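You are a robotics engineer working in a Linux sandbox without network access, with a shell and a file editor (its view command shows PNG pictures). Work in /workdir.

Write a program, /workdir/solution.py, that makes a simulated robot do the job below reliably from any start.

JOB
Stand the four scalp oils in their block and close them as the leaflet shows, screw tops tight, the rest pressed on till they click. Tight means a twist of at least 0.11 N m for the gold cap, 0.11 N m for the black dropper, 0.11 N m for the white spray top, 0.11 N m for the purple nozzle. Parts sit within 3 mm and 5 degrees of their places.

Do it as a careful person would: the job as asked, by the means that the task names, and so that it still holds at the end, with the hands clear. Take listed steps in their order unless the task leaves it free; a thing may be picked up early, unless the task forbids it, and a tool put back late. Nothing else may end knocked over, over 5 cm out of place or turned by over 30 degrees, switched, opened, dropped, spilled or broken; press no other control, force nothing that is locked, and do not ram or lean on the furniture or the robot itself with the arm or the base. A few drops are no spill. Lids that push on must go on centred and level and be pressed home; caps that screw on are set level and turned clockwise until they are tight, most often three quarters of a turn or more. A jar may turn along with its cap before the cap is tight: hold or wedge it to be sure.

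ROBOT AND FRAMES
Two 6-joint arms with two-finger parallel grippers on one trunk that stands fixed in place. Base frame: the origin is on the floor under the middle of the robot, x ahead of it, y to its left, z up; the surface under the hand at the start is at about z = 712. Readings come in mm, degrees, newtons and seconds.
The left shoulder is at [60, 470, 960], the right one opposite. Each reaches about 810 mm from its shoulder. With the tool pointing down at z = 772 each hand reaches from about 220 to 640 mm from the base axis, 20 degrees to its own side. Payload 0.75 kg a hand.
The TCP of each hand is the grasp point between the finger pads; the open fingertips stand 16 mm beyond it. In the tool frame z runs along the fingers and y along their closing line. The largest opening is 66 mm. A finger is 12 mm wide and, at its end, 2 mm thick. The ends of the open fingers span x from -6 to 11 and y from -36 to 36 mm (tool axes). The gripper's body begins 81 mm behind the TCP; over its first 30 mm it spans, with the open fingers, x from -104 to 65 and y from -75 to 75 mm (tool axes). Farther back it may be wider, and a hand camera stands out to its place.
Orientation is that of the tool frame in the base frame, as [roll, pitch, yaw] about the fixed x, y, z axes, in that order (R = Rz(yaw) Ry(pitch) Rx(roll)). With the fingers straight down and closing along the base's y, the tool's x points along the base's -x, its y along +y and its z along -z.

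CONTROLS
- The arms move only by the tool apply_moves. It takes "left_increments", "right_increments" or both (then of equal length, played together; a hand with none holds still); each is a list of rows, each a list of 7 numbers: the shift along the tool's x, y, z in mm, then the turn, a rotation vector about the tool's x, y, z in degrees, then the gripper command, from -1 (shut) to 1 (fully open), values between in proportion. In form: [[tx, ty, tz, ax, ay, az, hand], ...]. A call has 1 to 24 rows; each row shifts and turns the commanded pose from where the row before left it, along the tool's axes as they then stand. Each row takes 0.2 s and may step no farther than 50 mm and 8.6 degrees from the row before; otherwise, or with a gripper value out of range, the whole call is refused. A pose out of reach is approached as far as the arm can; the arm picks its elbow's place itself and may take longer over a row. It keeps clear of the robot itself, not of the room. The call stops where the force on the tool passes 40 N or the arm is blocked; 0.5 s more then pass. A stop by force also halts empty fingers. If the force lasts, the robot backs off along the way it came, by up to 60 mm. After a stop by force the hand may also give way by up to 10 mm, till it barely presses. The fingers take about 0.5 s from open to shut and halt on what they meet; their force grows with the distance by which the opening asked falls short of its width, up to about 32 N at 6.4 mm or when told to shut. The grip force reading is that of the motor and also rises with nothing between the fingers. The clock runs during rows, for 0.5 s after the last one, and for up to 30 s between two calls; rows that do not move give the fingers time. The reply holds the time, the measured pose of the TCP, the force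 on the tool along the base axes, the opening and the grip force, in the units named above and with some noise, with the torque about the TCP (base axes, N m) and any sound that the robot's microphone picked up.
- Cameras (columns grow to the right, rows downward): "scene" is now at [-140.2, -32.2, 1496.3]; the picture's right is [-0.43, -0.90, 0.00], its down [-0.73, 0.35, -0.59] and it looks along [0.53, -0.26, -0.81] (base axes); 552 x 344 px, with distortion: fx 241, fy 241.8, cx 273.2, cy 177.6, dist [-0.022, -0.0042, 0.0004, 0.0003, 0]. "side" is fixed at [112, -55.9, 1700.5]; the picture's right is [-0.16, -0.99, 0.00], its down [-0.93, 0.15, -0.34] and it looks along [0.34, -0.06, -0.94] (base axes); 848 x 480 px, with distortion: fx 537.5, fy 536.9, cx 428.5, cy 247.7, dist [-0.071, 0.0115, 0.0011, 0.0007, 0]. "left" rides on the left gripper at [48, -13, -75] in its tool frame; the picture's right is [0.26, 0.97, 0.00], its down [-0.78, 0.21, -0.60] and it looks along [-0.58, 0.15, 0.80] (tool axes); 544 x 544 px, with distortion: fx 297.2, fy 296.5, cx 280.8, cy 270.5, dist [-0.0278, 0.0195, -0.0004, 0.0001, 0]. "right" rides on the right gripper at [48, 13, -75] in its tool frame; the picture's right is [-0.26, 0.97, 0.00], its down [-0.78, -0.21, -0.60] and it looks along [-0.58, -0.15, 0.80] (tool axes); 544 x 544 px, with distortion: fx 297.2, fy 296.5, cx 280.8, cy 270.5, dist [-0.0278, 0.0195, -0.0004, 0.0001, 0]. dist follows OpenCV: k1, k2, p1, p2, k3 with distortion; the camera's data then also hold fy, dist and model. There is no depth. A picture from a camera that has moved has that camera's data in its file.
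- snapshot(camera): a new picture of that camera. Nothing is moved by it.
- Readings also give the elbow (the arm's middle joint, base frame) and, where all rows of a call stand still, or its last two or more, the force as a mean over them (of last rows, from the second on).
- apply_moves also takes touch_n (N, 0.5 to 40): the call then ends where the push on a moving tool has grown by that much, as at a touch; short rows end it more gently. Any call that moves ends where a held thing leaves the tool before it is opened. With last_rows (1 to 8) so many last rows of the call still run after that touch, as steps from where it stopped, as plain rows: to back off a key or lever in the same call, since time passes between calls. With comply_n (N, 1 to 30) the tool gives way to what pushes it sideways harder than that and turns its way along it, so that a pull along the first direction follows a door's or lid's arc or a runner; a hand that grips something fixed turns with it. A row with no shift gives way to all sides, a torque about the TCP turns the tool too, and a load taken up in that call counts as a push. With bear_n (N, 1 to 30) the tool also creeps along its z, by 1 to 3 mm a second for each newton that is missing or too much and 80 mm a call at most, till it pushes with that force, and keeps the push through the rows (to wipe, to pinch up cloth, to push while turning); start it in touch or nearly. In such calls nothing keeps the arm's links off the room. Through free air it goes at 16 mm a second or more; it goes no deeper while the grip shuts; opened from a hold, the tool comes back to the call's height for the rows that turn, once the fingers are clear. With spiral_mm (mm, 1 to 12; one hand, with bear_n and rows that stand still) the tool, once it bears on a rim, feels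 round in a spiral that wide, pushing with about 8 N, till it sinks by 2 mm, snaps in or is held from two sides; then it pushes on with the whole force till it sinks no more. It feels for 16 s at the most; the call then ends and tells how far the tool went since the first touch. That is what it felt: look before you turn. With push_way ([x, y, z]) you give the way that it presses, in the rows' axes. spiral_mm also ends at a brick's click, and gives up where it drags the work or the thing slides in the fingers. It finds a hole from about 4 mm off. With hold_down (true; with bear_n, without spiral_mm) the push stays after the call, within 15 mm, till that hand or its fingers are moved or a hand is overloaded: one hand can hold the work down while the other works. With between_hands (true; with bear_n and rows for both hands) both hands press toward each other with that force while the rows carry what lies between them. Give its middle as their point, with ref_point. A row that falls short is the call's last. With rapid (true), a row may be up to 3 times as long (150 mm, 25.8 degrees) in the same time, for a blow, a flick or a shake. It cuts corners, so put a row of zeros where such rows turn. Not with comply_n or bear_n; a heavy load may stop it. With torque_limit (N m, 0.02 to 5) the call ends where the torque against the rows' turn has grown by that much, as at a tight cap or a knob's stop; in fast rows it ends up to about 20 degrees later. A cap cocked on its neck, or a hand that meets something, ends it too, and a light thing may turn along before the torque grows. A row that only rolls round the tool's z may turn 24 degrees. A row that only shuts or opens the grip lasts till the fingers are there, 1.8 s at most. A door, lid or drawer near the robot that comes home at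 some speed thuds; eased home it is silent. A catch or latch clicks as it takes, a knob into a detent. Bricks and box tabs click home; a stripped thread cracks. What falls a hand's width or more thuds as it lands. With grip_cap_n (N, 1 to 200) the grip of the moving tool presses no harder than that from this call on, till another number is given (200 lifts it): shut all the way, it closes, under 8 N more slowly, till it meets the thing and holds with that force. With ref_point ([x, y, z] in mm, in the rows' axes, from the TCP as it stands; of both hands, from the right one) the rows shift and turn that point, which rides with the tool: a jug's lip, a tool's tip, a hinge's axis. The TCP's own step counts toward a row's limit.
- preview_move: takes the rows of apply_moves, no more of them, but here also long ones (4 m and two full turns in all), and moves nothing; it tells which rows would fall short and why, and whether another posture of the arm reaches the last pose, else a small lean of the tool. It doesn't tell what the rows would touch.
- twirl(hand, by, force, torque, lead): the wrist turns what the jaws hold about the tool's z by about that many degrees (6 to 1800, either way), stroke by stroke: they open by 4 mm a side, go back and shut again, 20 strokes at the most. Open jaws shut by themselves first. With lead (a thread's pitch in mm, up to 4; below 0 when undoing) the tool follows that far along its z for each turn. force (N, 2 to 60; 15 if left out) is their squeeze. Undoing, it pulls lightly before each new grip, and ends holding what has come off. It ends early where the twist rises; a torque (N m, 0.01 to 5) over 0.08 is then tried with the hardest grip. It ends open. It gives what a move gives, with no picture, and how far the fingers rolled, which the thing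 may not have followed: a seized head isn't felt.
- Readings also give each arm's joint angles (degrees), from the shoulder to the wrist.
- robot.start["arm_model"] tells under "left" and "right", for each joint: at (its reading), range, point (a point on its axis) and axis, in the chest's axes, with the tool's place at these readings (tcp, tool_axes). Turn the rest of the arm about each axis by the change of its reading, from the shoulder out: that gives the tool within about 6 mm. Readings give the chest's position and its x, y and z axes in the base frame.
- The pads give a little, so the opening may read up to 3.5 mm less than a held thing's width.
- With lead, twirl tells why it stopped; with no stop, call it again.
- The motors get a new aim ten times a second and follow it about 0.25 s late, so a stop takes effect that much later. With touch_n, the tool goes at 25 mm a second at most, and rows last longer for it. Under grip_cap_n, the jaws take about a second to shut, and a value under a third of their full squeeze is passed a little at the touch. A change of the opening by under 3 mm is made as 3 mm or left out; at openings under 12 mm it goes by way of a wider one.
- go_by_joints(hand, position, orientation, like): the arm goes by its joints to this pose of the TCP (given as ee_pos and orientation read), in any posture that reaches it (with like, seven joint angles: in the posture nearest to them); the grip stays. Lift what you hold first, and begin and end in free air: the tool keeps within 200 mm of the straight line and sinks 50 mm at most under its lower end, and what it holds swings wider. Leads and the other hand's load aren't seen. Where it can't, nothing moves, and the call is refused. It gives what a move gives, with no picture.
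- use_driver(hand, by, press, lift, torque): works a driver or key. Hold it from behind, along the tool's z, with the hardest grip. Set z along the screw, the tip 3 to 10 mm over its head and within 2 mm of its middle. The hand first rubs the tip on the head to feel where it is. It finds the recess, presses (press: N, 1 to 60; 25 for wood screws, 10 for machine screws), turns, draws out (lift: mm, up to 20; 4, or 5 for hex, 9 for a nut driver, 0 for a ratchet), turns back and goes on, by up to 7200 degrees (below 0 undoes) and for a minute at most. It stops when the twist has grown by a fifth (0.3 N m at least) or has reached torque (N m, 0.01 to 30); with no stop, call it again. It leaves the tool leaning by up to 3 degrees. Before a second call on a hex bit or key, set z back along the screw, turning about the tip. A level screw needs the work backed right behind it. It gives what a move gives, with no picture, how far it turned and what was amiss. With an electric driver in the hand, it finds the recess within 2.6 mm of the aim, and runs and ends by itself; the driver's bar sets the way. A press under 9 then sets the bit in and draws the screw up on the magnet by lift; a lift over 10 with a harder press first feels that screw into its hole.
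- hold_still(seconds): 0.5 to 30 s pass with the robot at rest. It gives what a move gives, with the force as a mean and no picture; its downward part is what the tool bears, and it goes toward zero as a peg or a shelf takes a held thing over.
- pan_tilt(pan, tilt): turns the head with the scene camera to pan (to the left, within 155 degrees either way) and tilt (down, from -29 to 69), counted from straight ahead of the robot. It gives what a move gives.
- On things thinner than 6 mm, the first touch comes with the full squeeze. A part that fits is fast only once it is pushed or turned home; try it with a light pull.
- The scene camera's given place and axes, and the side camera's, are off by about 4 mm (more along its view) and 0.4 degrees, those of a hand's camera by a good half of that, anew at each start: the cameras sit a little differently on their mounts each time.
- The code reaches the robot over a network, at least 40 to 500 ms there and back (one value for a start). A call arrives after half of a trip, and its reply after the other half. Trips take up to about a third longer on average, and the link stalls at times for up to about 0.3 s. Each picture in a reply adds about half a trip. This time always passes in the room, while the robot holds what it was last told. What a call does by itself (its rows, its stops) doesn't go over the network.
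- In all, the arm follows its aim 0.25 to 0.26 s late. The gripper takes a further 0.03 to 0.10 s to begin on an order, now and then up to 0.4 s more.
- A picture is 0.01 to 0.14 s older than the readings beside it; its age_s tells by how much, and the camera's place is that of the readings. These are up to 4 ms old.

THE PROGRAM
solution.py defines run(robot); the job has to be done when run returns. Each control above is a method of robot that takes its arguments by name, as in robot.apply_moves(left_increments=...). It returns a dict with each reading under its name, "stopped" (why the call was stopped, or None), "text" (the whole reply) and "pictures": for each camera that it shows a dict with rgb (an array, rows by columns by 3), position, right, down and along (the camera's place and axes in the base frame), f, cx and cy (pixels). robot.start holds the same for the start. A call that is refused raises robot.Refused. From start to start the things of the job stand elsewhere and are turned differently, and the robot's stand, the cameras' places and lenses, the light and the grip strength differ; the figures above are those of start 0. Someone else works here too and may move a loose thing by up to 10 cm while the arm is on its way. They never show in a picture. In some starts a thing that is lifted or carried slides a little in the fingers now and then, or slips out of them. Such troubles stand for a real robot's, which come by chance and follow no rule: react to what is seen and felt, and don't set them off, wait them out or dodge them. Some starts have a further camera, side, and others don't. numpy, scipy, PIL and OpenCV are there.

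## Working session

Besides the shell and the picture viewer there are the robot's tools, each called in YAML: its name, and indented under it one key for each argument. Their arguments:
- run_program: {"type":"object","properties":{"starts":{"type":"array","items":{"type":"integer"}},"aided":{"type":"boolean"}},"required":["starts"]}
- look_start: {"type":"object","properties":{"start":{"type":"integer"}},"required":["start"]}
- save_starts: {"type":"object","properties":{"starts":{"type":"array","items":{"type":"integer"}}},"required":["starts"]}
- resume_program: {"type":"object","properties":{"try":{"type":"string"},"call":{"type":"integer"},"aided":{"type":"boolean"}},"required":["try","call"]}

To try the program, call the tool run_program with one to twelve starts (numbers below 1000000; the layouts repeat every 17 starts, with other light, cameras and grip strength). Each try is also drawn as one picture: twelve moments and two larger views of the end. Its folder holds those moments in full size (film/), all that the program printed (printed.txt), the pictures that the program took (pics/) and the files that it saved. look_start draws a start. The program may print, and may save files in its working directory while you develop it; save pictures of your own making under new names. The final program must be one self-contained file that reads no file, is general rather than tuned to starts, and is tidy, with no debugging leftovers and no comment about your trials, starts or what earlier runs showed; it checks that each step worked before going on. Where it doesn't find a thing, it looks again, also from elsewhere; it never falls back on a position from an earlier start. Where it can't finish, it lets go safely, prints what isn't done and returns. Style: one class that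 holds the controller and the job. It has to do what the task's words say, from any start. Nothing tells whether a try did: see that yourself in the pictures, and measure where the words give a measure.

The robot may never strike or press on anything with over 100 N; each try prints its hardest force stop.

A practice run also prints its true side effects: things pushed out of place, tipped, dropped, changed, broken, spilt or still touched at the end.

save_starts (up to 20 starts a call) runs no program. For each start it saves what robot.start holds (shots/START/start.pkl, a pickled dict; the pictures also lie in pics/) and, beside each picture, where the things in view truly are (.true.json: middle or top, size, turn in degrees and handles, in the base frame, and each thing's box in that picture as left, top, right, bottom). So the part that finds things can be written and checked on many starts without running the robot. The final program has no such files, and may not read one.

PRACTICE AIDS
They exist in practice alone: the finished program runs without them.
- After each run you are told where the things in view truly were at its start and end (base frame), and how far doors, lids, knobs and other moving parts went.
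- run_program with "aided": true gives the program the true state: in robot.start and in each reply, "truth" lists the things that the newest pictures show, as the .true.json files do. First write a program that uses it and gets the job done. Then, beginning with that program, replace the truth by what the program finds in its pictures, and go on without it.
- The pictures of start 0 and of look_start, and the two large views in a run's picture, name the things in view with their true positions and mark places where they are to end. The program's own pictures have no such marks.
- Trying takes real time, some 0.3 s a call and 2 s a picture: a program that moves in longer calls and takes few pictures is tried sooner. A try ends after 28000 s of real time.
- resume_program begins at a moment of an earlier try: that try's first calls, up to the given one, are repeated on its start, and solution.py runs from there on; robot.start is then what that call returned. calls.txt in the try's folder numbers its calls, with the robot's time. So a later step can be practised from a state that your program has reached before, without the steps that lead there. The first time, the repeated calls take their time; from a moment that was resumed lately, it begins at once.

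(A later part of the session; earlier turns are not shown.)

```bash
        """A picture of the target, as nearly as may be from the direction toward, by the hand that gets there best."""
        options = []
        for hand in HANDS:
            poses = view_poses(hand, target, distance * np.array([0.85, 1, 1.25]), range(-45, 76, 15),
                               range(-180, 180, 30), range(-90, 91, 30))
            q, eyes = self.solve_joints(hand, poses), (poses @ CAMERA_MOUNT[hand])[:, :3, 3]
            cost = (strain(q) + ramp(angle_between(eyes - target, np.array(toward, float)), 10 * DEG)
                    + ramp(norm(eyes - target) - distance, distance / 5) + 0.3 * norm(q - self.arms[hand].goal)
                    + 12 * hidden(eyes, target, self.obstacles(*but)[1:]) + 1.5 * (hand != self.active))
            live = np.isfinite(cost)
            cost[live] += np.where(clearance(apply(poses[live], gripper_points(OPEN)), self.obstacles()) > 35, 0, np.inf)
            options.append((cost.min(), hand, q[cost.argmin()]))
        cost, hand, q = min(options, key=lambda option: option[0])
        if not np.isfinite(cost):
            raise Failed('no place to look from')
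        self.travel(hand, q, gap=OPEN, rest=2)
        return self.look(hand)

    def survey(self):
        """Looks over the whole workplace, maps what stands on it and gives the pictures."""
        far, near = ((70, (-0.55, 0, 0.83), 400), (-130, (0.1, 0, 1), 320))
        stations = [(y, *way) for y in (230, 20, -190, -400) for way in (far, near)] + [(-540, -40, (-0.2, 0.45, 0.87), 400)]
        if 'clutter' not in self.fixtures:
            self.fixtures['low'] = box(shift(600, 0, TABLE), (900, 2000, 250))
            self.fixtures['far'] = box(self.block @ shift(650, 0, 0), (1000, 2000, 520))
        pictures, points = [], []
        for y, x, toward, distance in stations:
            first = self.look_at(apply(self.block, np.array([[x, y, -BLOCK_SIZE[2]]]))[0], distance, toward)
            stereo, across = [first], unit(first.camera[:3, 0] * [1, 1, 0])
            for way in (across, np.cross(UP, across)):
                self.slide(first.hand, shift(way * -28 * np.sign(way[0])) @ first.tool, rest=2)
                stereo.append(self.snapshot(first.hand))
            pictures.append(first)
            points.append(surface_points(stereo))
        self.fixtures.pop('low', None)
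        self.fixtures.pop('far', None)
        self.clutter = np.concatenate(points)
        self.tidy_clutter(self.obstacles())
        spots = apply(self.block, vector(*grid(np.arange(-190, 61, 20), np.arange(-340, 301, 20)), -BLOCK_SIZE[2]))
        likes = [picture.shares['table'] / np.float32(255) for picture in pictures]
        bare = colour_support(pictures, likes, spots[:, None] + vector(*grid((-30, 0, 30), (-30, 0, 30)), 0)).mean(1)
        self.bare = spots[bare > min(0.45, np.median(bare))]
        return pictures

    def tidy_clutter(self, known):
        """Drops the mapped points that belong to known things."""
        self.clutter = self.clutter[clearance(self.clutter[:, None], [o for o in known if o.field is None]) > 15]
        self.fixtures['clutter'] = cloud(self.clutter)

    def sightings(self, part, pictures):
        """Where the pictures may show the part, the likeliest first: on the table, in the stand or in its place."""
        obstacles = self.obstacles(part)
        spots = apply(self.block, vector(*np.meshgrid(np.arange(-280, 260, 4), np.arange(-560, 440, 4)), 0)) * [1, 1, 0]
        fits = search(pictures, part, spots, obstacles)
        places = []
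        if part.racks and self.stand.pose is not None:
            places += [('racked', pose) for pose in self.stand.pose @ STAND_HOLES]
        if part.seat is not None and (part.seat.on is None or self.parts[part.seat.on].done):
            places.append(('set', self.seat_of(part)))
        for state, pose in places:
            fits.append(fit_part(best_views(pictures, middle_of(part, pose), obstacles, 4), part, pose, SPREAD[state], obstacles))
            fits[-1].state = state
        for fit in fits:
            fit.score = fit.support * min(fit.sight / 1.2, 1)
        return sorted(fits, key=lambda fit: -fit.score)

    def locate(self, part, pictures):
        """Finds the part in the pictures and makes sure of it with two close looks."""
        guesses = [fit for fit in self.sightings(part, pictures)[:3] if fit.score > 0.15]
        for _ in range(5):
            if not guesses:
                break
            guess = guesses.pop(0)
            middle, axis = middle_of(part, guess.pose), guess.pose[:3, 2] * [1, 1, 0]
            axis = unit(axis) if guess.state == 'lying' else np.array([0, 0.7, 0])
            close = [self.look_at(middle, 160 + part.stride * 6, axis * side + [-0.15, 0, 1], part) for side in (1, -1)]
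            fit = next(iter(self.sightings(part, close)), None)
            if fit is None or fit.score < 0.55:
                continue
            self.tidy_clutter(solids(part, guess.pose))
            if norm(middle_of(part, fit.pose) - middle) > 25:
                guesses.insert(0, fit)
                continue
            part.pose, part.state = fit.pose, fit.state
            if part.plain and fit.state != 'set' and upright_evidence(close, part, fit.pose, self.obstacles(part)) < 0:
                part.pose = fit.pose @ shift(0, 0, part.high) @ turn('x', np.pi)
            self.tidy_clutter(solids(part, part.pose))
            return True
        return False

    def find_missing(self, pictures=()):
        """Finds everything whose place is unknown; looks over the workplace anew if the pictures don't do."""
        for attempt in range(3):
            missing = [part for part in (self.stand, *self.parts.values()) if part.pose is None and part.state != 'held']
            if missing:
                pictures = pictures if pictures and not attempt else self.survey()
                missing = [part for part in missing if not self.locate(part, pictures)]
            if not missing:
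                return
        raise Failed('not found: ' + ', '.join(part.name for part in missing))

    def forget(self, part):
        """Marks the part's place as unknown; with a racked part, that of the stand and all in it."""
        rack = [self.stand] + [other for other in self.parts.values() if other.state == 'racked']
        for lost in rack if any(part is other for other in rack) else [part]:
            self.clutter = np.r_[self.clutter, np.repeat(apply(lost.pose, lost.skin), 8, 0)]
            lost.pose = lost.state = None

    def check_around(self, picture, *but):
        """Fails if a loose thing that the picture should show isn't there any more."""
        for part in (self.stand, *self.parts.values()):
            if part.state in ('standing', 'lying') and not any(part is other for other in but):
                obstacles, top = self.obstacles(part), apply(part.pose, part.skin)
                if norm(middle_of(part) - picture.tool[:3, 3]) < 220:
                    fit = fit_part([picture], part, part.pose, SPREAD[part.state], obstacles, reaches=(6, 3))
                    if fit.sight > 0.5 and fit.support < 0.15 and colour_support([picture], [likeness(picture, part)], top).mean() < 0.3:
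                        self.forget(part)
                        raise Failed(f'the {part.name} is not where it was')
''')
open('src/o_act.py','w').write('''
    # ------------------------------------------------------------ picking and placing

    def grip(self, hand, gap):
        self.play(hand, [], gap=gap, rest=2)

    def hover(self, grasp):
        """The tool's pose before and after a grasp."""
        return shift(0, 0, 35) @ grasp @ shift(0, 0, -25)

    def refit(self, part, pictures):
        """Measures a resting part afresh; fails if it isn't there."""
        fit = fit_part(pictures, part, part.pose, SPREAD[part.state], self.obstacles(part), reaches=(14, 7, 3, 2))
        if fit.sight > 0.2:
            if fit.support < 0.4 or norm(middle_of(part, fit.pose) - middle_of(part)) > 10:
                self.forget(part)
                raise Failed(f'the {part.name} is not where it was')
            part.pose = fit.pose

    def pick(self, part, move):
        hand, way = move.hand, move.hold
        arm, rise = self.arms[hand], self.rise_of(part)
        self.travel(hand, self.solve_joints(hand, self.hover(part.pose @ move.grasp)), gap=OPEN)
        pictures = [self.look(hand)]
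        self.refit(part, pictures)
        self.check_around(pictures[0], part)
        tool = part.pose @ move.grasp
        self.slide(hand, shift(0, 0, 20) @ tool, gap=way.width + 12, rest=0)
        self.slide(hand, tool, pace=7)
        self.refit(part, pictures + [self.look(hand)])
        tool = part.pose @ move.grasp
        self.settle(hand, tool)
        self.grip(hand, way.width - part.squeeze)
        gap = self.reply[hand + '_finger_gap']
        if not way.width - min(4.5, part.squeeze - 1.5) < gap < way.width + 2:
            self.forget(part)
            raise Failed(f'the {part.name} was not gripped')
        pose = in_fingers(inverse(self.tool(hand)) @ part.pose, move.grasp)
        arm.load = Record(part=part, hold=way, pose=pose, taken=pose, upright=part.pose[2, 2] > 0.5, gap=gap,
                          origin=(part.pose, part.state))
        part.state = 'held'
        self.slide(hand, shift(0, 0, rise) @ tool, pace=10)

    def look_at_load(self, hand):
        """Measures how the part sits in the fingers; gives the picture, with the part masked out."""
        load, picture = self.arms[hand].load, self.look(hand)
        pads, best = picture.tool @ shift(PAD_X, 0, 8), None
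        slides = [load.taken, load.pose] + [shift(x, 0, z + 8) @ turn('y', angle * DEG) @ shift(0, 0, -8) @ load.pose
                                            for angle in (0, -20, 20) for x in (0, -7, 7) for z in (0, -7, 7)][1:]
        for pose in slides:
            fit = fit_part([picture], load.part, picture.tool @ pose, SPREAD['held'], [], pads, (14, 7, 3, 2))
            if best is None or fit.support > best[0].support + 0.15:
                best = (fit, pose)
            if best[0].support > 0.55:
                break
        if best[0].support > 0.3:
            load.pose = inverse(picture.tool) @ best[0].pose
            load.taken = load.taken if best[1] is load.taken else load.pose
        mask = np.ones(picture.clear.shape, np.uint8)
        for solid in load.part.pieces:
            fill_hull(mask, project(picture, apply(picture.tool @ load.pose, solid.points)), 0)
        picture.clear *= cv2.erode(mask, np.ones((11, 11)))
        return picture

    def easiest(self, hand, places, rise):
        """Of the places for the held part, the one that suits the arm best, and its cost."""
        load = self.arms[hand].load
        tools = np.array(places) @ inverse(load.pose)
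        costs = self.posture_cost(hand, tools, load.hold.width + 12, self.obstacles(), rise)
        costs += 0.5 * norm(self.solve_joints(hand, tools) - self.arms[hand].goal)
        return costs.argmin(), costs.min()

    def bring(self, hand, place, rise):
        """Carries the held part to that far above the place."""
        self.travel(hand, self.solve_joints(hand, shift(0, 0, rise) @ place @ inverse(self.arms[hand].load.pose)))

    def poise(self, hand, place, height, tolerance):
        """Holds the part's foot still at that height over the place."""
        load = self.arms[hand].load
        tool = shift(0, 0, height) @ place @ inverse(load.pose)
        self.slide(hand, tool, pace=10, rest=0)
        foot = load.part.low if height > -load.part.low else 0
        self.settle(hand, tool, (load.pose @ [0, 0, foot, 1])[:3], tolerance)

    def height_over(self, hand, place):
        return (self.tool(hand) @ self.arms[hand].load.pose - place)[2, 3]

    def sink(self, hand, place, heights):
        """Lowers the held part to each height over the place in turn; False where something holds it up."""
        for height in heights:
            self.slide(hand, shift(0, 0, height) @ place @ inverse(self.arms[hand].load.pose), pace=4, rest=0)
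            if self.height_over(hand, place) > height + 2.2:
                return False
        return True

    def release(self, hand, state):
        arm = self.arms[hand]
        load, tool = arm.load, self.tool(hand)
        load.part.pose, load.part.state, arm.load = tool @ load.pose, state, None
        arm.goal, arm.way = self.joints(hand), np.zeros(6)
        self.move(hand, [arm.goal], rest=0)
        self.grip(hand, load.hold.width + 12)
        self.slide(hand, shift(0, 0, 20) @ tool, pace=10, rest=0)
        self.slide(hand, self.hover(tool), pace=10)

    def put_down(self, hand, place, state):
        """Sets the held part down on the table or back in the stand."""
        part = self.arms[hand].load.part
        self.bring(hand, place, 30 - part.low * (state == 'racked'))
        self.look_at_load(hand)
        if not self.easiest(hand, [place], 30)[1] < 25:
            raise Failed(f'the {part.name} has slid in the fingers')
        if state == 'racked':
            self.poise(hand, place, 4 - part.low, 0.7)
        self.poise(hand, place, 5, 1.5)
        self.sink(hand, place, (1.5, -1, -3.5))
        self.release(hand, state)
        part.pose = place

    def free_hand(self, hand):
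        """Puts what the hand holds on a free spot, or back where it came from."""
        load = self.arms[hand].load
        part, options = load.part, [load.origin] if load.origin[1] != 'set' else []
        self.look_at_load(hand)
        for (x, y, _), state in itertools.product(self.free_spots(self.obstacles()), part.rests):
            if state == 'standing' or not (part.period == 90 and load.upright):
                options += [(pose @ turn('z', spin), state) for pose in resting_poses(part, state, x, y, TABLE)[::2]
                            for spin in np.arange(0, 360, 90 if part.period == 90 else 30 if state == 'lying' else 360) * DEG]
        best, cost = self.easiest(hand, [pose for pose, _ in options], 50)
        if not np.isfinite(cost):
            raise Failed(f'no place was found for the {part.name}')
        self.put_down(hand, *options[best])

    # ------------------------------------------------------------ setting parts on

    def seat_of(self, part):
        """Where the part rests once it is set on."""
        base = self.block if part.seat.on is None else self.parts[part.seat.on].pose
        return base @ shift(0, part.seat.aside, part.seat.rest)

    def measure_seat(self, part, pictures):
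        """The part's seat as the pictures show it, measured on each thing under it in turn."""
        if part.seat.on is None:
            below = fit_pocket(pictures, self.block, part.seat.aside, self.obstacles(part)[1:])
            return below @ shift(0, part.seat.aside, part.seat.rest)
        base = self.parts[part.seat.on]
        guess = self.measure_seat(base, pictures) @ shift(0, 0, base.seat.home - base.seat.rest)
        fit = fit_part(pictures, base, guess, SPREAD['set'], self.obstacles(base, part), reaches=(7, 4, 2))
        return (fit.pose if fit.support > 0.3 else guess) @ shift(0, 0, part.seat.rest)

    def side_views(self, hand, picture, place):
        """Two tool poses beside the present one from which the camera sees the place past the held part."""
        part, angles = self.arms[hand].load.part, np.arange(12) * 30 * DEG
        circle = vector(np.cos(angles), np.sin(angles), 0)
        rim = place[:3, 3] + UP * (part.seat.gates[0] + part.low) + np.r_[circle * 12, circle * 22 - 14 * UP]
        moves = np.r_[circle * 30, circle * 16]
        poses = shift(moves) @ picture.tool
        seen = sample(picture.clear, project(picture, rim, shift(moves) @ picture.camera)).mean(1) + 0.1
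        free = clearance(apply(poses, self.carried_points(hand)), self.obstacles()) > 6
        worth = seen * free * (joint_room(self.solve_joints(hand, poses)) > 2 * DEG)
        first = (worth * norm(moves) ** 0.3).argmax()
        second = (worth * norm(moves - moves[first]) ** 0.5).argmax()
        return [poses[k] for k in (first, second) if worth[k] > 0]

    def set_on(self, hand, offset):
        """One try to lower the held part onto its seat, aimed that far aside; tells if it went down all the way."""
        part = self.arms[hand].load.part
        gates, nominal = part.seat.gates, self.seat_of(part)
        yaws = turn('z', np.arange(0, 360, 90 if part.period == 90 else 5) * DEG)
        best, cost = self.easiest(hand, nominal @ yaws, part.seat.rise)
        if not cost < 25:
            raise Failed(f'the {part.name} is held badly for its place')
        self.bring(hand, nominal @ yaws[best], part.seat.rise)
        pictures = [self.look_at_load(hand)]
        for pose in self.side_views(hand, pictures[0], nominal):
            self.slide(hand, pose)
            pictures.append(self.look_at_load(hand))
        if not self.easiest(hand, [nominal @ yaws[best]], part.seat.rise)[1] < 30:
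            return False

        def aim():
            measured = self.measure_seat(part, pictures)
            away = unit((measured - pictures[0].camera)[:3, 3] * [1, 1, 0])
            yaw = np.arctan2(measured[1, 0], measured[0, 0]) if part.period == 90 else np.arctan2(nominal[1, 0], nominal[0, 0])
            return shift(measured[:3, 3] + away * offset[0] + np.cross(UP, away) * offset[1]) @ turn('z', yaw) @ yaws[best]

        place = aim()
        self.poise(hand, place, part.seat.rise - 4, 3)
        for gate, floor in zip(gates, [g + 5 for g in gates[1:]] + [1]):
            self.poise(hand, place, gate + 4.5, 3)
            pictures.append(self.look_at_load(hand))
            place = aim()
            self.poise(hand, place, gate + 3.5, 0.6)
            if not self.sink(hand, place, [h for h in gate + np.array([0.5, -2, -4.5, -7]) if h >= floor]):
                break
        else:
            self.sink(hand, place, np.r_[np.arange(gates[-1] - 13, 2, -6), 0.5, -2, -4])
        self.look_at_load(hand)
        return self.height_over(hand, place) < min(gates[-1] / 2, 4.5)

    def insert(self, hand):
        """Sets the held part on its seat, with new tries round about, presses it home if it clicks, and lets go."""
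        part = self.arms[hand].load.part
        for offset in ((0, 0), (0, 0), (1.4, 0), (-1.4, 0), (0, 1.4), (0, -1.4), (2.6, 0), (-2.6, 0), (1.8, 1.8), (-1.8, -1.8),
                       (1.8, -1.8), (-1.8, 1.8)):
            self.clicked = False
            if self.set_on(hand, offset) and (not part.seat.forces or self.press(hand)):
                self.release(hand, 'set')
                part.pose = self.seat_of(part)
                return
            rise = part.seat.rise - self.height_over(hand, self.seat_of(part))
            self.slide(hand, shift(0, 0, rise) @ self.tool(hand), pace=10)
        raise Failed(f'the {part.name} would not go on')
''')
s=open('src/p_close.py').read()
s=s[:s.index('    def screw')]+'''    def seated_height(self, part, pictures):
        """The part's pose on its seat and how far above home it is; fails if it isn't there."""
        rest = self.measure_seat(part, pictures)
        fits = [fit_part(pictures, part, rest @ shift(0, 0, z), (0.7, 0.7, 4, DEG, DEG, 3 * DEG), self.obstacles(part),
                         reaches=(7, 4, 2)) for z in (0, part.seat.home - part.seat.rest, 7)]
        fit = max(fits, key=lambda fit: fit.support)
        if fit.sight > 0.3 and fit.support < 0.35:
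            self.forget(part)
            raise Failed(f'the {part.name} is not on its place')
        return fit.pose, (inverse(rest) @ fit.pose)[2, 3] + part.seat.rest - part.seat.home

    def screw(self, part):
        """Turns the cap clockwise, stroke by stroke, until the twist stops two strokes in a row."""
        move = self.plan_strokes(part)
        hand, width = move.hand, move.hold.width
        poses = part.pose @ turn('z', move.angles) @ move.grasp
        self.travel(hand, self.solve_joints(hand, self.hover(poses[0])), gap=OPEN)
        pose, _ = self.seated_height(part, [self.look(hand)])
        poses = shift((pose - part.pose)[:3, 3]) @ poses
        goals = self.solve_joints(hand, poses)
        self.slide(hand, shift(0, 0, 20) @ poses[0], gap=width + 12, rest=0)
        self.slide(hand, poses[0], pace=7, rest=0)
        turned, stops = 0.0, 0
        while stops < 2 and turned < 1100 * DEG:
            self.settle(hand, poses[0], tolerance=1.3, tries=2)
            self.grip(hand, width - part.squeeze)
            if self.reply[hand + '_finger_gap'] < width - 4.5:
                self.forget(part)
                raise Failed(f'the {part.name} was not gripped')
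            start = self.tool(hand)
            stopped = self.play(hand, goals[1:], pushes=[-3 * UP] * len(goals), torque_limit=0.08 + 0.02 * stops, rest=0)
            turned += abs(step_of(self.tool(hand) @ inverse(start))[5])
            stops = stops + 1 if stopped and 'torque' in stopped else 0
            self.grip(hand, width + 10)
            back = goals[norm(goals - self.joints(hand)).argmin()::-1]
            self.move(hand, back[:1] if stops == 2 else np.r_[back[:-1:2], back[-1:]], rest=0)
        tool = self.tool(hand)
        self.slide(hand, shift(0, 0, 20) @ tool, pace=10, rest=0)
        self.slide(hand, self.hover(tool), pace=10)
        if stops < 2:
            raise Failed(f'the {part.name} did not get tight')

    def press(self, hand):
        """Pushes the held part down, harder each time, until it clicks."""
        arm, tool = self.arms[hand], self.tool(hand)
        q = self.solve_joints(hand, tool)
        for force in arm.load.part.seat.forces:
            if self.clicked or (tool - self.tool(hand))[2, 3] > 6:
                break
            arm.goal, arm.way = q, np.clip((self.solve_joints(hand, shift(0, 0, -1) @ tool) - q) / (0.03 * DEG), -1, 1)
            if self.play(hand, [q], pushes=[-force * UP], rest=2):
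                break
        return self.clicked

    # ------------------------------------------------------------ the job

    def inspect(self, part):
        """Looks at the part on its seat from two sides; fails unless it is home."""
        middle = middle_of(part, self.seat_of(part)) + UP * (20 if part.seat.on is None else 0)
        pictures = [self.look_at(middle, 170, (-0.7, side, 0.7), part) for side in (0.4, -0.4)]
        _, height = self.seated_height(part, pictures)
        if height > 2.5:
            raise Failed(f'the {part.name} stands {height:.1f} mm too high')

    def transfer(self, part, later=None):
        """Takes the part to its seat, or to a place on the table from which that goes better."""
        move = self.plan(part, self.goal_of(part), part.seat.rise, later)
        self.pick(part, move)
        if move.state == 'set':
            self.insert(move.hand)
        else:
            self.put_down(move.hand, move.place, move.state)

    def goal_of(self, part):
        """Where the part will be set on, once all under it is home."""
        base = self.parts.get(part.seat.on)
        below = self.block if base is None else self.goal_of(base) @ shift(0, 0, base.seat.home - base.seat.rest)
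        return below @ shift(0, part.seat.aside, part.seat.rest)

    def home_of(self, part):
        return self.goal_of(part) @ shift(0, 0, part.seat.home - part.seat.rest)

    def fetch_early(self, part):
        """Moves the part to an open place if the filled block would stand in the way of taking it."""
        parts = list(self.parts.values())
        earlier = parts[:[other is part for other in parts].index(True)]
        later = self.obstacles(part, *earlier) + [thing for other in earlier for thing in solids(other, self.home_of(other))]
        now = self.reach_cost(part, self.obstacles(part))
        if part.state != 'racked' and self.reach_cost(part, later) > max(now + 1, 3):
            self.transfer(part, later)

    def mount(self, part):
        """Does the leaflet's step for the part and checks it."""
        for _ in range(4):
            if part.state != 'set':
                self.transfer(part)
        if part.state != 'set':
            raise Failed(f'the {part.name} did not get to its place')
        if part.seat.on is not None and not part.seat.forces:
            self.screw(part)
        self.inspect(part)
        part.pose, part.done = self.home_of(part), True

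    def make_safe(self):
        """Brings the working hand out from among the things, and empties it."""
        hand = self.active
        if hand is None:
            return
        arm = self.arms[hand]
        if arm.load is None:
            self.grip(hand, min(max(arm.gap, self.reply[hand + '_finger_gap'] + 8), OPEN))
        arm.goal = self.joints(hand)
        self.play(hand, self.joint_path(hand, arm.goal, self.raised(hand, arm.goal, 50), 12))
        if arm.load is not None:
            self.free_hand(hand)

    def persist(self, step, *arguments, tries=6):
        """Does a step; after a failure it frees the hand, finds what is missing and tries again."""
        for attempt in range(tries):
            try:
                if attempt:
                    self.make_safe()
                    self.find_missing()
                return step(*arguments)
            except (Failed, self.robot.Refused) as trouble:
                print(f'{self.reply["time_s"]:.0f} s: {trouble}')
        raise Failed('a step failed too often')

    def prepare(self):
        for hand in HANDS:
            self.park(hand)
        for hand in HANDS:
            if self.arms[hand].table is None:
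                self.learn_arm(hand)

    def assemble(self):
        self.prepare()
        self.persist(self.find_missing, tries=2)
        for part in self.parts.values():
            self.persist(self.fetch_early, part)
        for part in self.parts.values():
            self.persist(self.mount, part)

    def work(self):
        try:
            self.assemble()
        except (Failed, self.robot.Refused) as trouble:
            print('Stopped:', trouble)
        for step in (self.make_safe, lambda: self.active and self.park(self.active)):
            try:
                step()
            except (Failed, self.robot.Refused) as trouble:
                print('While clearing the hands:', trouble)
        left = [part.name for part in self.parts.values() if not part.done]
        print('Not done: ' + ', '.join(left) if left else 'All four oils stand closed in their block.')


def run(robot):
    OilSet(robot).work()
'''
open('src/p_close.py','w').write(s)
E
python3 dev/build.py; python3 -c "import sys; sys.path.insert(0,'dev'); import sol"
cat > dev/watch.py <<'E'
"""logging subclass for practice runs"""
from probe import *
import copy,traceback,functools
KEY={v:k for k,v in NAMES.items()}; KEY['stand']='dropper stand'
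class Tap:
    def __init__(s,robot,owner): s.r=robot; s.o=owner; s.start=robot.start; s.Refused=robot.Refused; s.n=0
    def __getattr__(s,name):
        def call(**kw):
            s.n+=1; r=getattr(s.r,name)(**kw)
            for t in r.get('truth') or []: s.o.tr[t['name']]=t
            if name=='snapshot': s.o.seen={t['name']:t for t in r.get('truth') or []}
            h=[l for l in r['text'].split('\n') if l.startswith('heard')]
            if h or r.get('stopped'): s.o.say('  !',name,h or '',(r.get('stopped') or '')[:90])
            return r
        return call
class Watch(OilSet):
    def __init__(s,robot):
        s.tr={}; s.seen={}; s.out=open('log.txt','w'); s.shots=[]; s.stage=''; super().__init__(Tap(robot,s))
    def say(s,*a): print('%d/%.0f'%(s.robot.n,s.reply['time_s']),*a,file=s.out,flush=True)
    def key(s,p): return 'stand' if p is s.stand else [k for k,q in s.parts.items() if q is p][0]
    def W(s): return s.block@inverse(shift(*s.tr['marble bottle block']['centre'][:2],746))
    def off(s,p,pose):
        t=s.seen.get(KEY[s.key(p)])
        if not t: return ''
        d=(inverse(s.W())@pose@[0,0,(p.low+p.high)/2,1])[:3]-t['centre']
        a=''
        if t['tilt']>30 and p is not s.stand: a='dyaw %.0f'%(wrap(np.arctan2(pose[1,2],pose[0,2])-(t['yaw']-90)*DEG)/DEG)
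        return 'err %s tilt %.0f/%.0f %s'%(d.round(1),np.arccos(pose[2,2].clip(-1,1))/DEG,t['tilt'],a)
    def snapshot(s,hand):
        raw=s.robot.snapshot(camera=hand)['pictures'][hand]; a=s.arms[hand]
        s.shots.append(dict(n=s.robot.n,stage=s.stage,hand=hand,raw={**raw,'rgb':cv2.imencode('.png',raw['rgb'])[1]},reply={k:v for k,v in s.reply.items() if k.startswith((hand,'time'))},error=a.error.copy(),table=a.table,block=s.block,seen=s.seen,
            parts={s.key(p):(p.pose,p.state) for p in (s.stand,*s.parts.values())},load=a.load and (s.key(a.load.part),a.load.pose,a.load.taken)))
        p=make_picture(raw,s.reply,hand,a.error); p.n=s.robot.n; return p
    def state(s,name):
        d={k:v for k,v in s.__dict__.items() if k not in('robot','reply','out','shots')}
        d['arms']={h:Record(**{**a.__dict__,'views':[],'fingers':[]}) for h,a in s.arms.items()}; d['fixtures']={k:v for k,v in s.fixtures.items() if k!='clutter'}
        pickle.dump(d,open(f'state_{s.robot.n}.pkl','wb')); s.say('== state',name)
    def restore(s,path):
        s.__dict__.update(pickle.load(open(path,'rb'))); new={**make_parts(),'stand':make_stand()}
        for p in (s.stand,*s.parts.values()): p.__dict__.update({a:b for a,b in new[s.key(p)].__dict__.items() if a not in('pose','state','done')})
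        s.robot.n=int(path.split('_')[-1][:-4])
        if len(s.clutter): s.fixtures['clutter']=cloud(s.clutter)
        s.prepare=lambda:None
    def survey(s): s.stage='survey'; s.state('survey'); r=super().survey(); s.say('clutter',len(s.clutter),'bare',len(s.bare)); return r
    def sightings(s,p,pics):
        F=super().sightings(p,pics); s.say('  sight',s.key(p),len(pics),' | '.join('%s %s %.2f %.1f'%(f.state[:3],middle_of(p,f.pose)[:2].round(),f.support,f.sight) for f in F[:3])); return F
    def locate(s,p,pics):
        s.stage='locate '+s.key(p); r=super().locate(p,pics); s.say('located',s.key(p),p.state,r and s.off(p,p.pose)); return r
    def plan(s,p,*a):
        t=time.time(); m=super().plan(p,*a); s.say('plan',s.key(p),m.hand,'lean',round(m.lean/DEG),'w',m.hold.width,m.state,m.place[:3,3].round(),'cost %.1f %.1fs'%(m.cost,time.time()-t)); return m
    def pick(s,p,m): s.stage='pick '+s.key(p); super().pick(p,m); s.say('picked gap',s.reply[m.hand+'_finger_gap'],s.reply[m.hand+'_grip_force'])
    def refit(s,p,pics):
        f=fit_part(pics,p,p.pose,SPREAD[p.state],s.obstacles(p),reaches=(14,7,3,2)); s.say('  refit s%.2f v%.2f'%(f.support,f.sight),(middle_of(p,f.pose)-middle_of(p)).round(1),s.off(p,f.pose)); super().refit(p,pics)
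    def look_at_load(s,h):
        pic=super().look_at_load(h); l=s.arms[h].load; f=fit_part([pic],l.part,pic.tool@l.pose,SPREAD['held'],[],reaches=(2,)); pads=shift(PAD_X,0,8)
        s.say('  load s%.2f'%f.support,(step_of(inverse(pads)@l.pose@inverse(l.taken)@pads)/[1,1,1,DEG,DEG,DEG]).round(1),s.off(l.part,pic.tool@l.pose)); return pic
    def measure_seat(s,p,pics):
        T=super().measure_seat(p,pics); s.say('  seat',s.key(p),(T-s.goal_of(p))[:3,3].round(1)); return T
    def set_on(s,h,o):
        s.stage='set '+s.key(s.arms[h].load.part); r=super().set_on(h,o); s.say('set_on',s.stage[4:],o,r); return r
    def sink(s,h,place,hs):
        for z in hs:
            r=super().sink(h,place,[z]); d=(s.tool(h)@s.arms[h].load.pose-place)[:3,3]; s.say('    sink %.1f'%z,d.round(1),r)
            if not r: return False
        return True
    def put_down(s,h,*a): s.stage='put'; super().put_down(h,*a)
    def press(s,h):
        z=s.tool(h)[2,3]; r=super().press(h); s.say('press',r,'dz %.1f'%(s.tool(h)[2,3]-z),s.reply[h+'_ft_force']); return r
    def plan_strokes(s,p):
        s.stage='screw '+s.key(p); m=super().plan_strokes(p); s.say('strokes',m.hand,'lean',round(m.lean/DEG),'span',round(np.ptp(m.angles)/DEG),'score %.1f'%m.score); return m
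    def play(s,h,goals,**kw):
        T=s.tool(h); r=super().play(h,goals,**kw)
        if 'torque_limit' in kw: s.say('  stroke %.0f'%(step_of(s.tool(h)@inverse(T))[5]/DEG),'gap',s.reply[h+'_finger_gap'],s.reply[h+'_torque'])
        return r
    def seated_height(s,p,pics):
        T,z=super().seated_height(p,pics); s.say('seated',s.key(p),'%.1f'%z,s.off(p,T)); return T,z
    def inspect(s,p): s.stage='inspect '+s.key(p); super().inspect(p)
    def fetch_early(s,p):
        if p is s.parts['brown']: s.state('fetch')
        if not p.done: super().fetch_early(p)
    def mount(s,p):
        if not p.done: s.state(s.key(p)); super().mount(p)
    def make_safe(s): s.say('MAKE SAFE',traceback.format_exc(-1).strip().split('\n')[-1]); s.stage='safe'; super().make_safe()
    def persist(s,step,*a,**k):
        def wrapped(*a):
            try: return step(*a)
            except Exception as e: s.say('FAILED',repr(e)[:200],[f.name for f in traceback.extract_tb(e.__traceback__)][1:]); raise
        return super().persist(wrapped,*a,**k)
    def go(s):
        t=time.time(); c=time.process_time()
        try: s.work()
        finally: pickle.dump(s.shots,open('shots.pkl','wb')); print('calls',s.robot.n,'pics',len(s.shots),'sim',s.reply['time_s'],'real %.0f cpu %.0f'%(time.time()-t,time.process_time()-c))
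E
cat > solution.py <<'E'
import sys; sys.path.insert(0,'/workdir/dev')
from watch import *
def run(robot):
    Watch(robot).go()
E
python3 -c "import solution"; df -h /workdir | tail -1
```

```text
/dev/vda        252G  3.2G   79G   4% /
```

run_program:
  starts: [5]
  aided: true

```text
start 5: the program ran to its end; ended at 2265 s after 1542 calls; force stops 1, the hardest at 40 N; side effects: none; picture: runs/022_start5/film.png
truly, at the start (base frame, mm): brown square bottle middle [444.0, 304.0, 752.0], turned 31.0 degrees; blue square bottle middle [570.0, 216.0, 752.0], turned 146.0 degrees; green square bottle middle [618.0, 338.0, 760.0], turned -14.0 degrees; pink square bottle middle [317.0, 157.0, 762.0], turned -107.0 degrees; roller ball plug middle [409.0, -142.0, 795.0], turned 13.0 degrees; gold cap middle [590.0, 107.0, 724.0], turned -65.0 degrees; black dropper middle [422.0, -196.0, 787.0], turned 13.0 degrees; white spray top middle [435.0, -249.0, 776.0], turned 13.0 degrees; clear spray cover middle [313.0, 62.0, 724.0], turned 140.0 degrees; purple nozzle middle [290.0, -161.0, 723.0], turned -65.0 degrees; red tip cap middle [530.0, -261.0, 719.0], turned 71.0 degrees; dropper stand middle [422.0, -196.0, 752.0], turned -77.0 degrees; marble bottle block middle [446.0, 90.0, 729.0], turned -90.0 degrees; brass leg middle [296.0, -400.0, 765.0], turned 0.0 degrees; brass leg middle [296.0, -450.0, 765.0], turned 0.0 degrees
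truly, at the end (base frame, mm): brown square bottle middle [446.0, 186.0, 760.0], turned 0.0 degrees; blue square bottle middle [447.0, 124.0, 760.0], turned 90.0 degrees; green square bottle middle [447.0, 60.0, 768.0], turned -90.0 degrees; pink square bottle middle [446.0, -7.0, 770.0], turned -90.0 degrees; roller ball plug middle [342.0, 271.0, 720.0], turned -100.0 degrees; gold cap middle [590.0, 107.0, 724.0], turned -65.0 degrees; black dropper middle [422.0, -195.0, 787.0], turned 13.0 degrees; white spray top middle [435.0, -248.0, 776.0], turned 14.0 degrees; clear spray cover middle [313.0, 62.0, 724.0], turned 140.0 degrees; purple nozzle middle [290.0, -161.0, 723.0], turned -65.0 degrees; red tip cap middle [530.0, -261.0, 719.0], turned 71.0 degrees; brass leg middle [296.0, -500.0, 765.0], turned 0.0 degrees; brass leg middle [296.0, -450.0, 765.0], turned 0.0 degrees; brass leg middle [296.0, -550.0, 765.0], turned 0.0 degrees; brass leg middle [296.0, -400.0, 765.0], turned 0.0 degrees; leg block middle [296.0, -475.0, 722.0], turned -90.0 degrees
1198 s: the roller ball plug would not go on
1230 s: the roller ball plug left the fingers
1478 s: not found: roller ball plug
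1729 s: not found: roller ball plug
1983 s: not found: roller ball plug
2254 s: not found: roller ball plug
Stopped: a step failed too often
Not done: roller ball plug, gold cap, black dropper, white spray top, clear spray cover, purple nozzle, red tip cap
calls 1542 pics 537 sim 2265.2 real 1196 cpu 245
```

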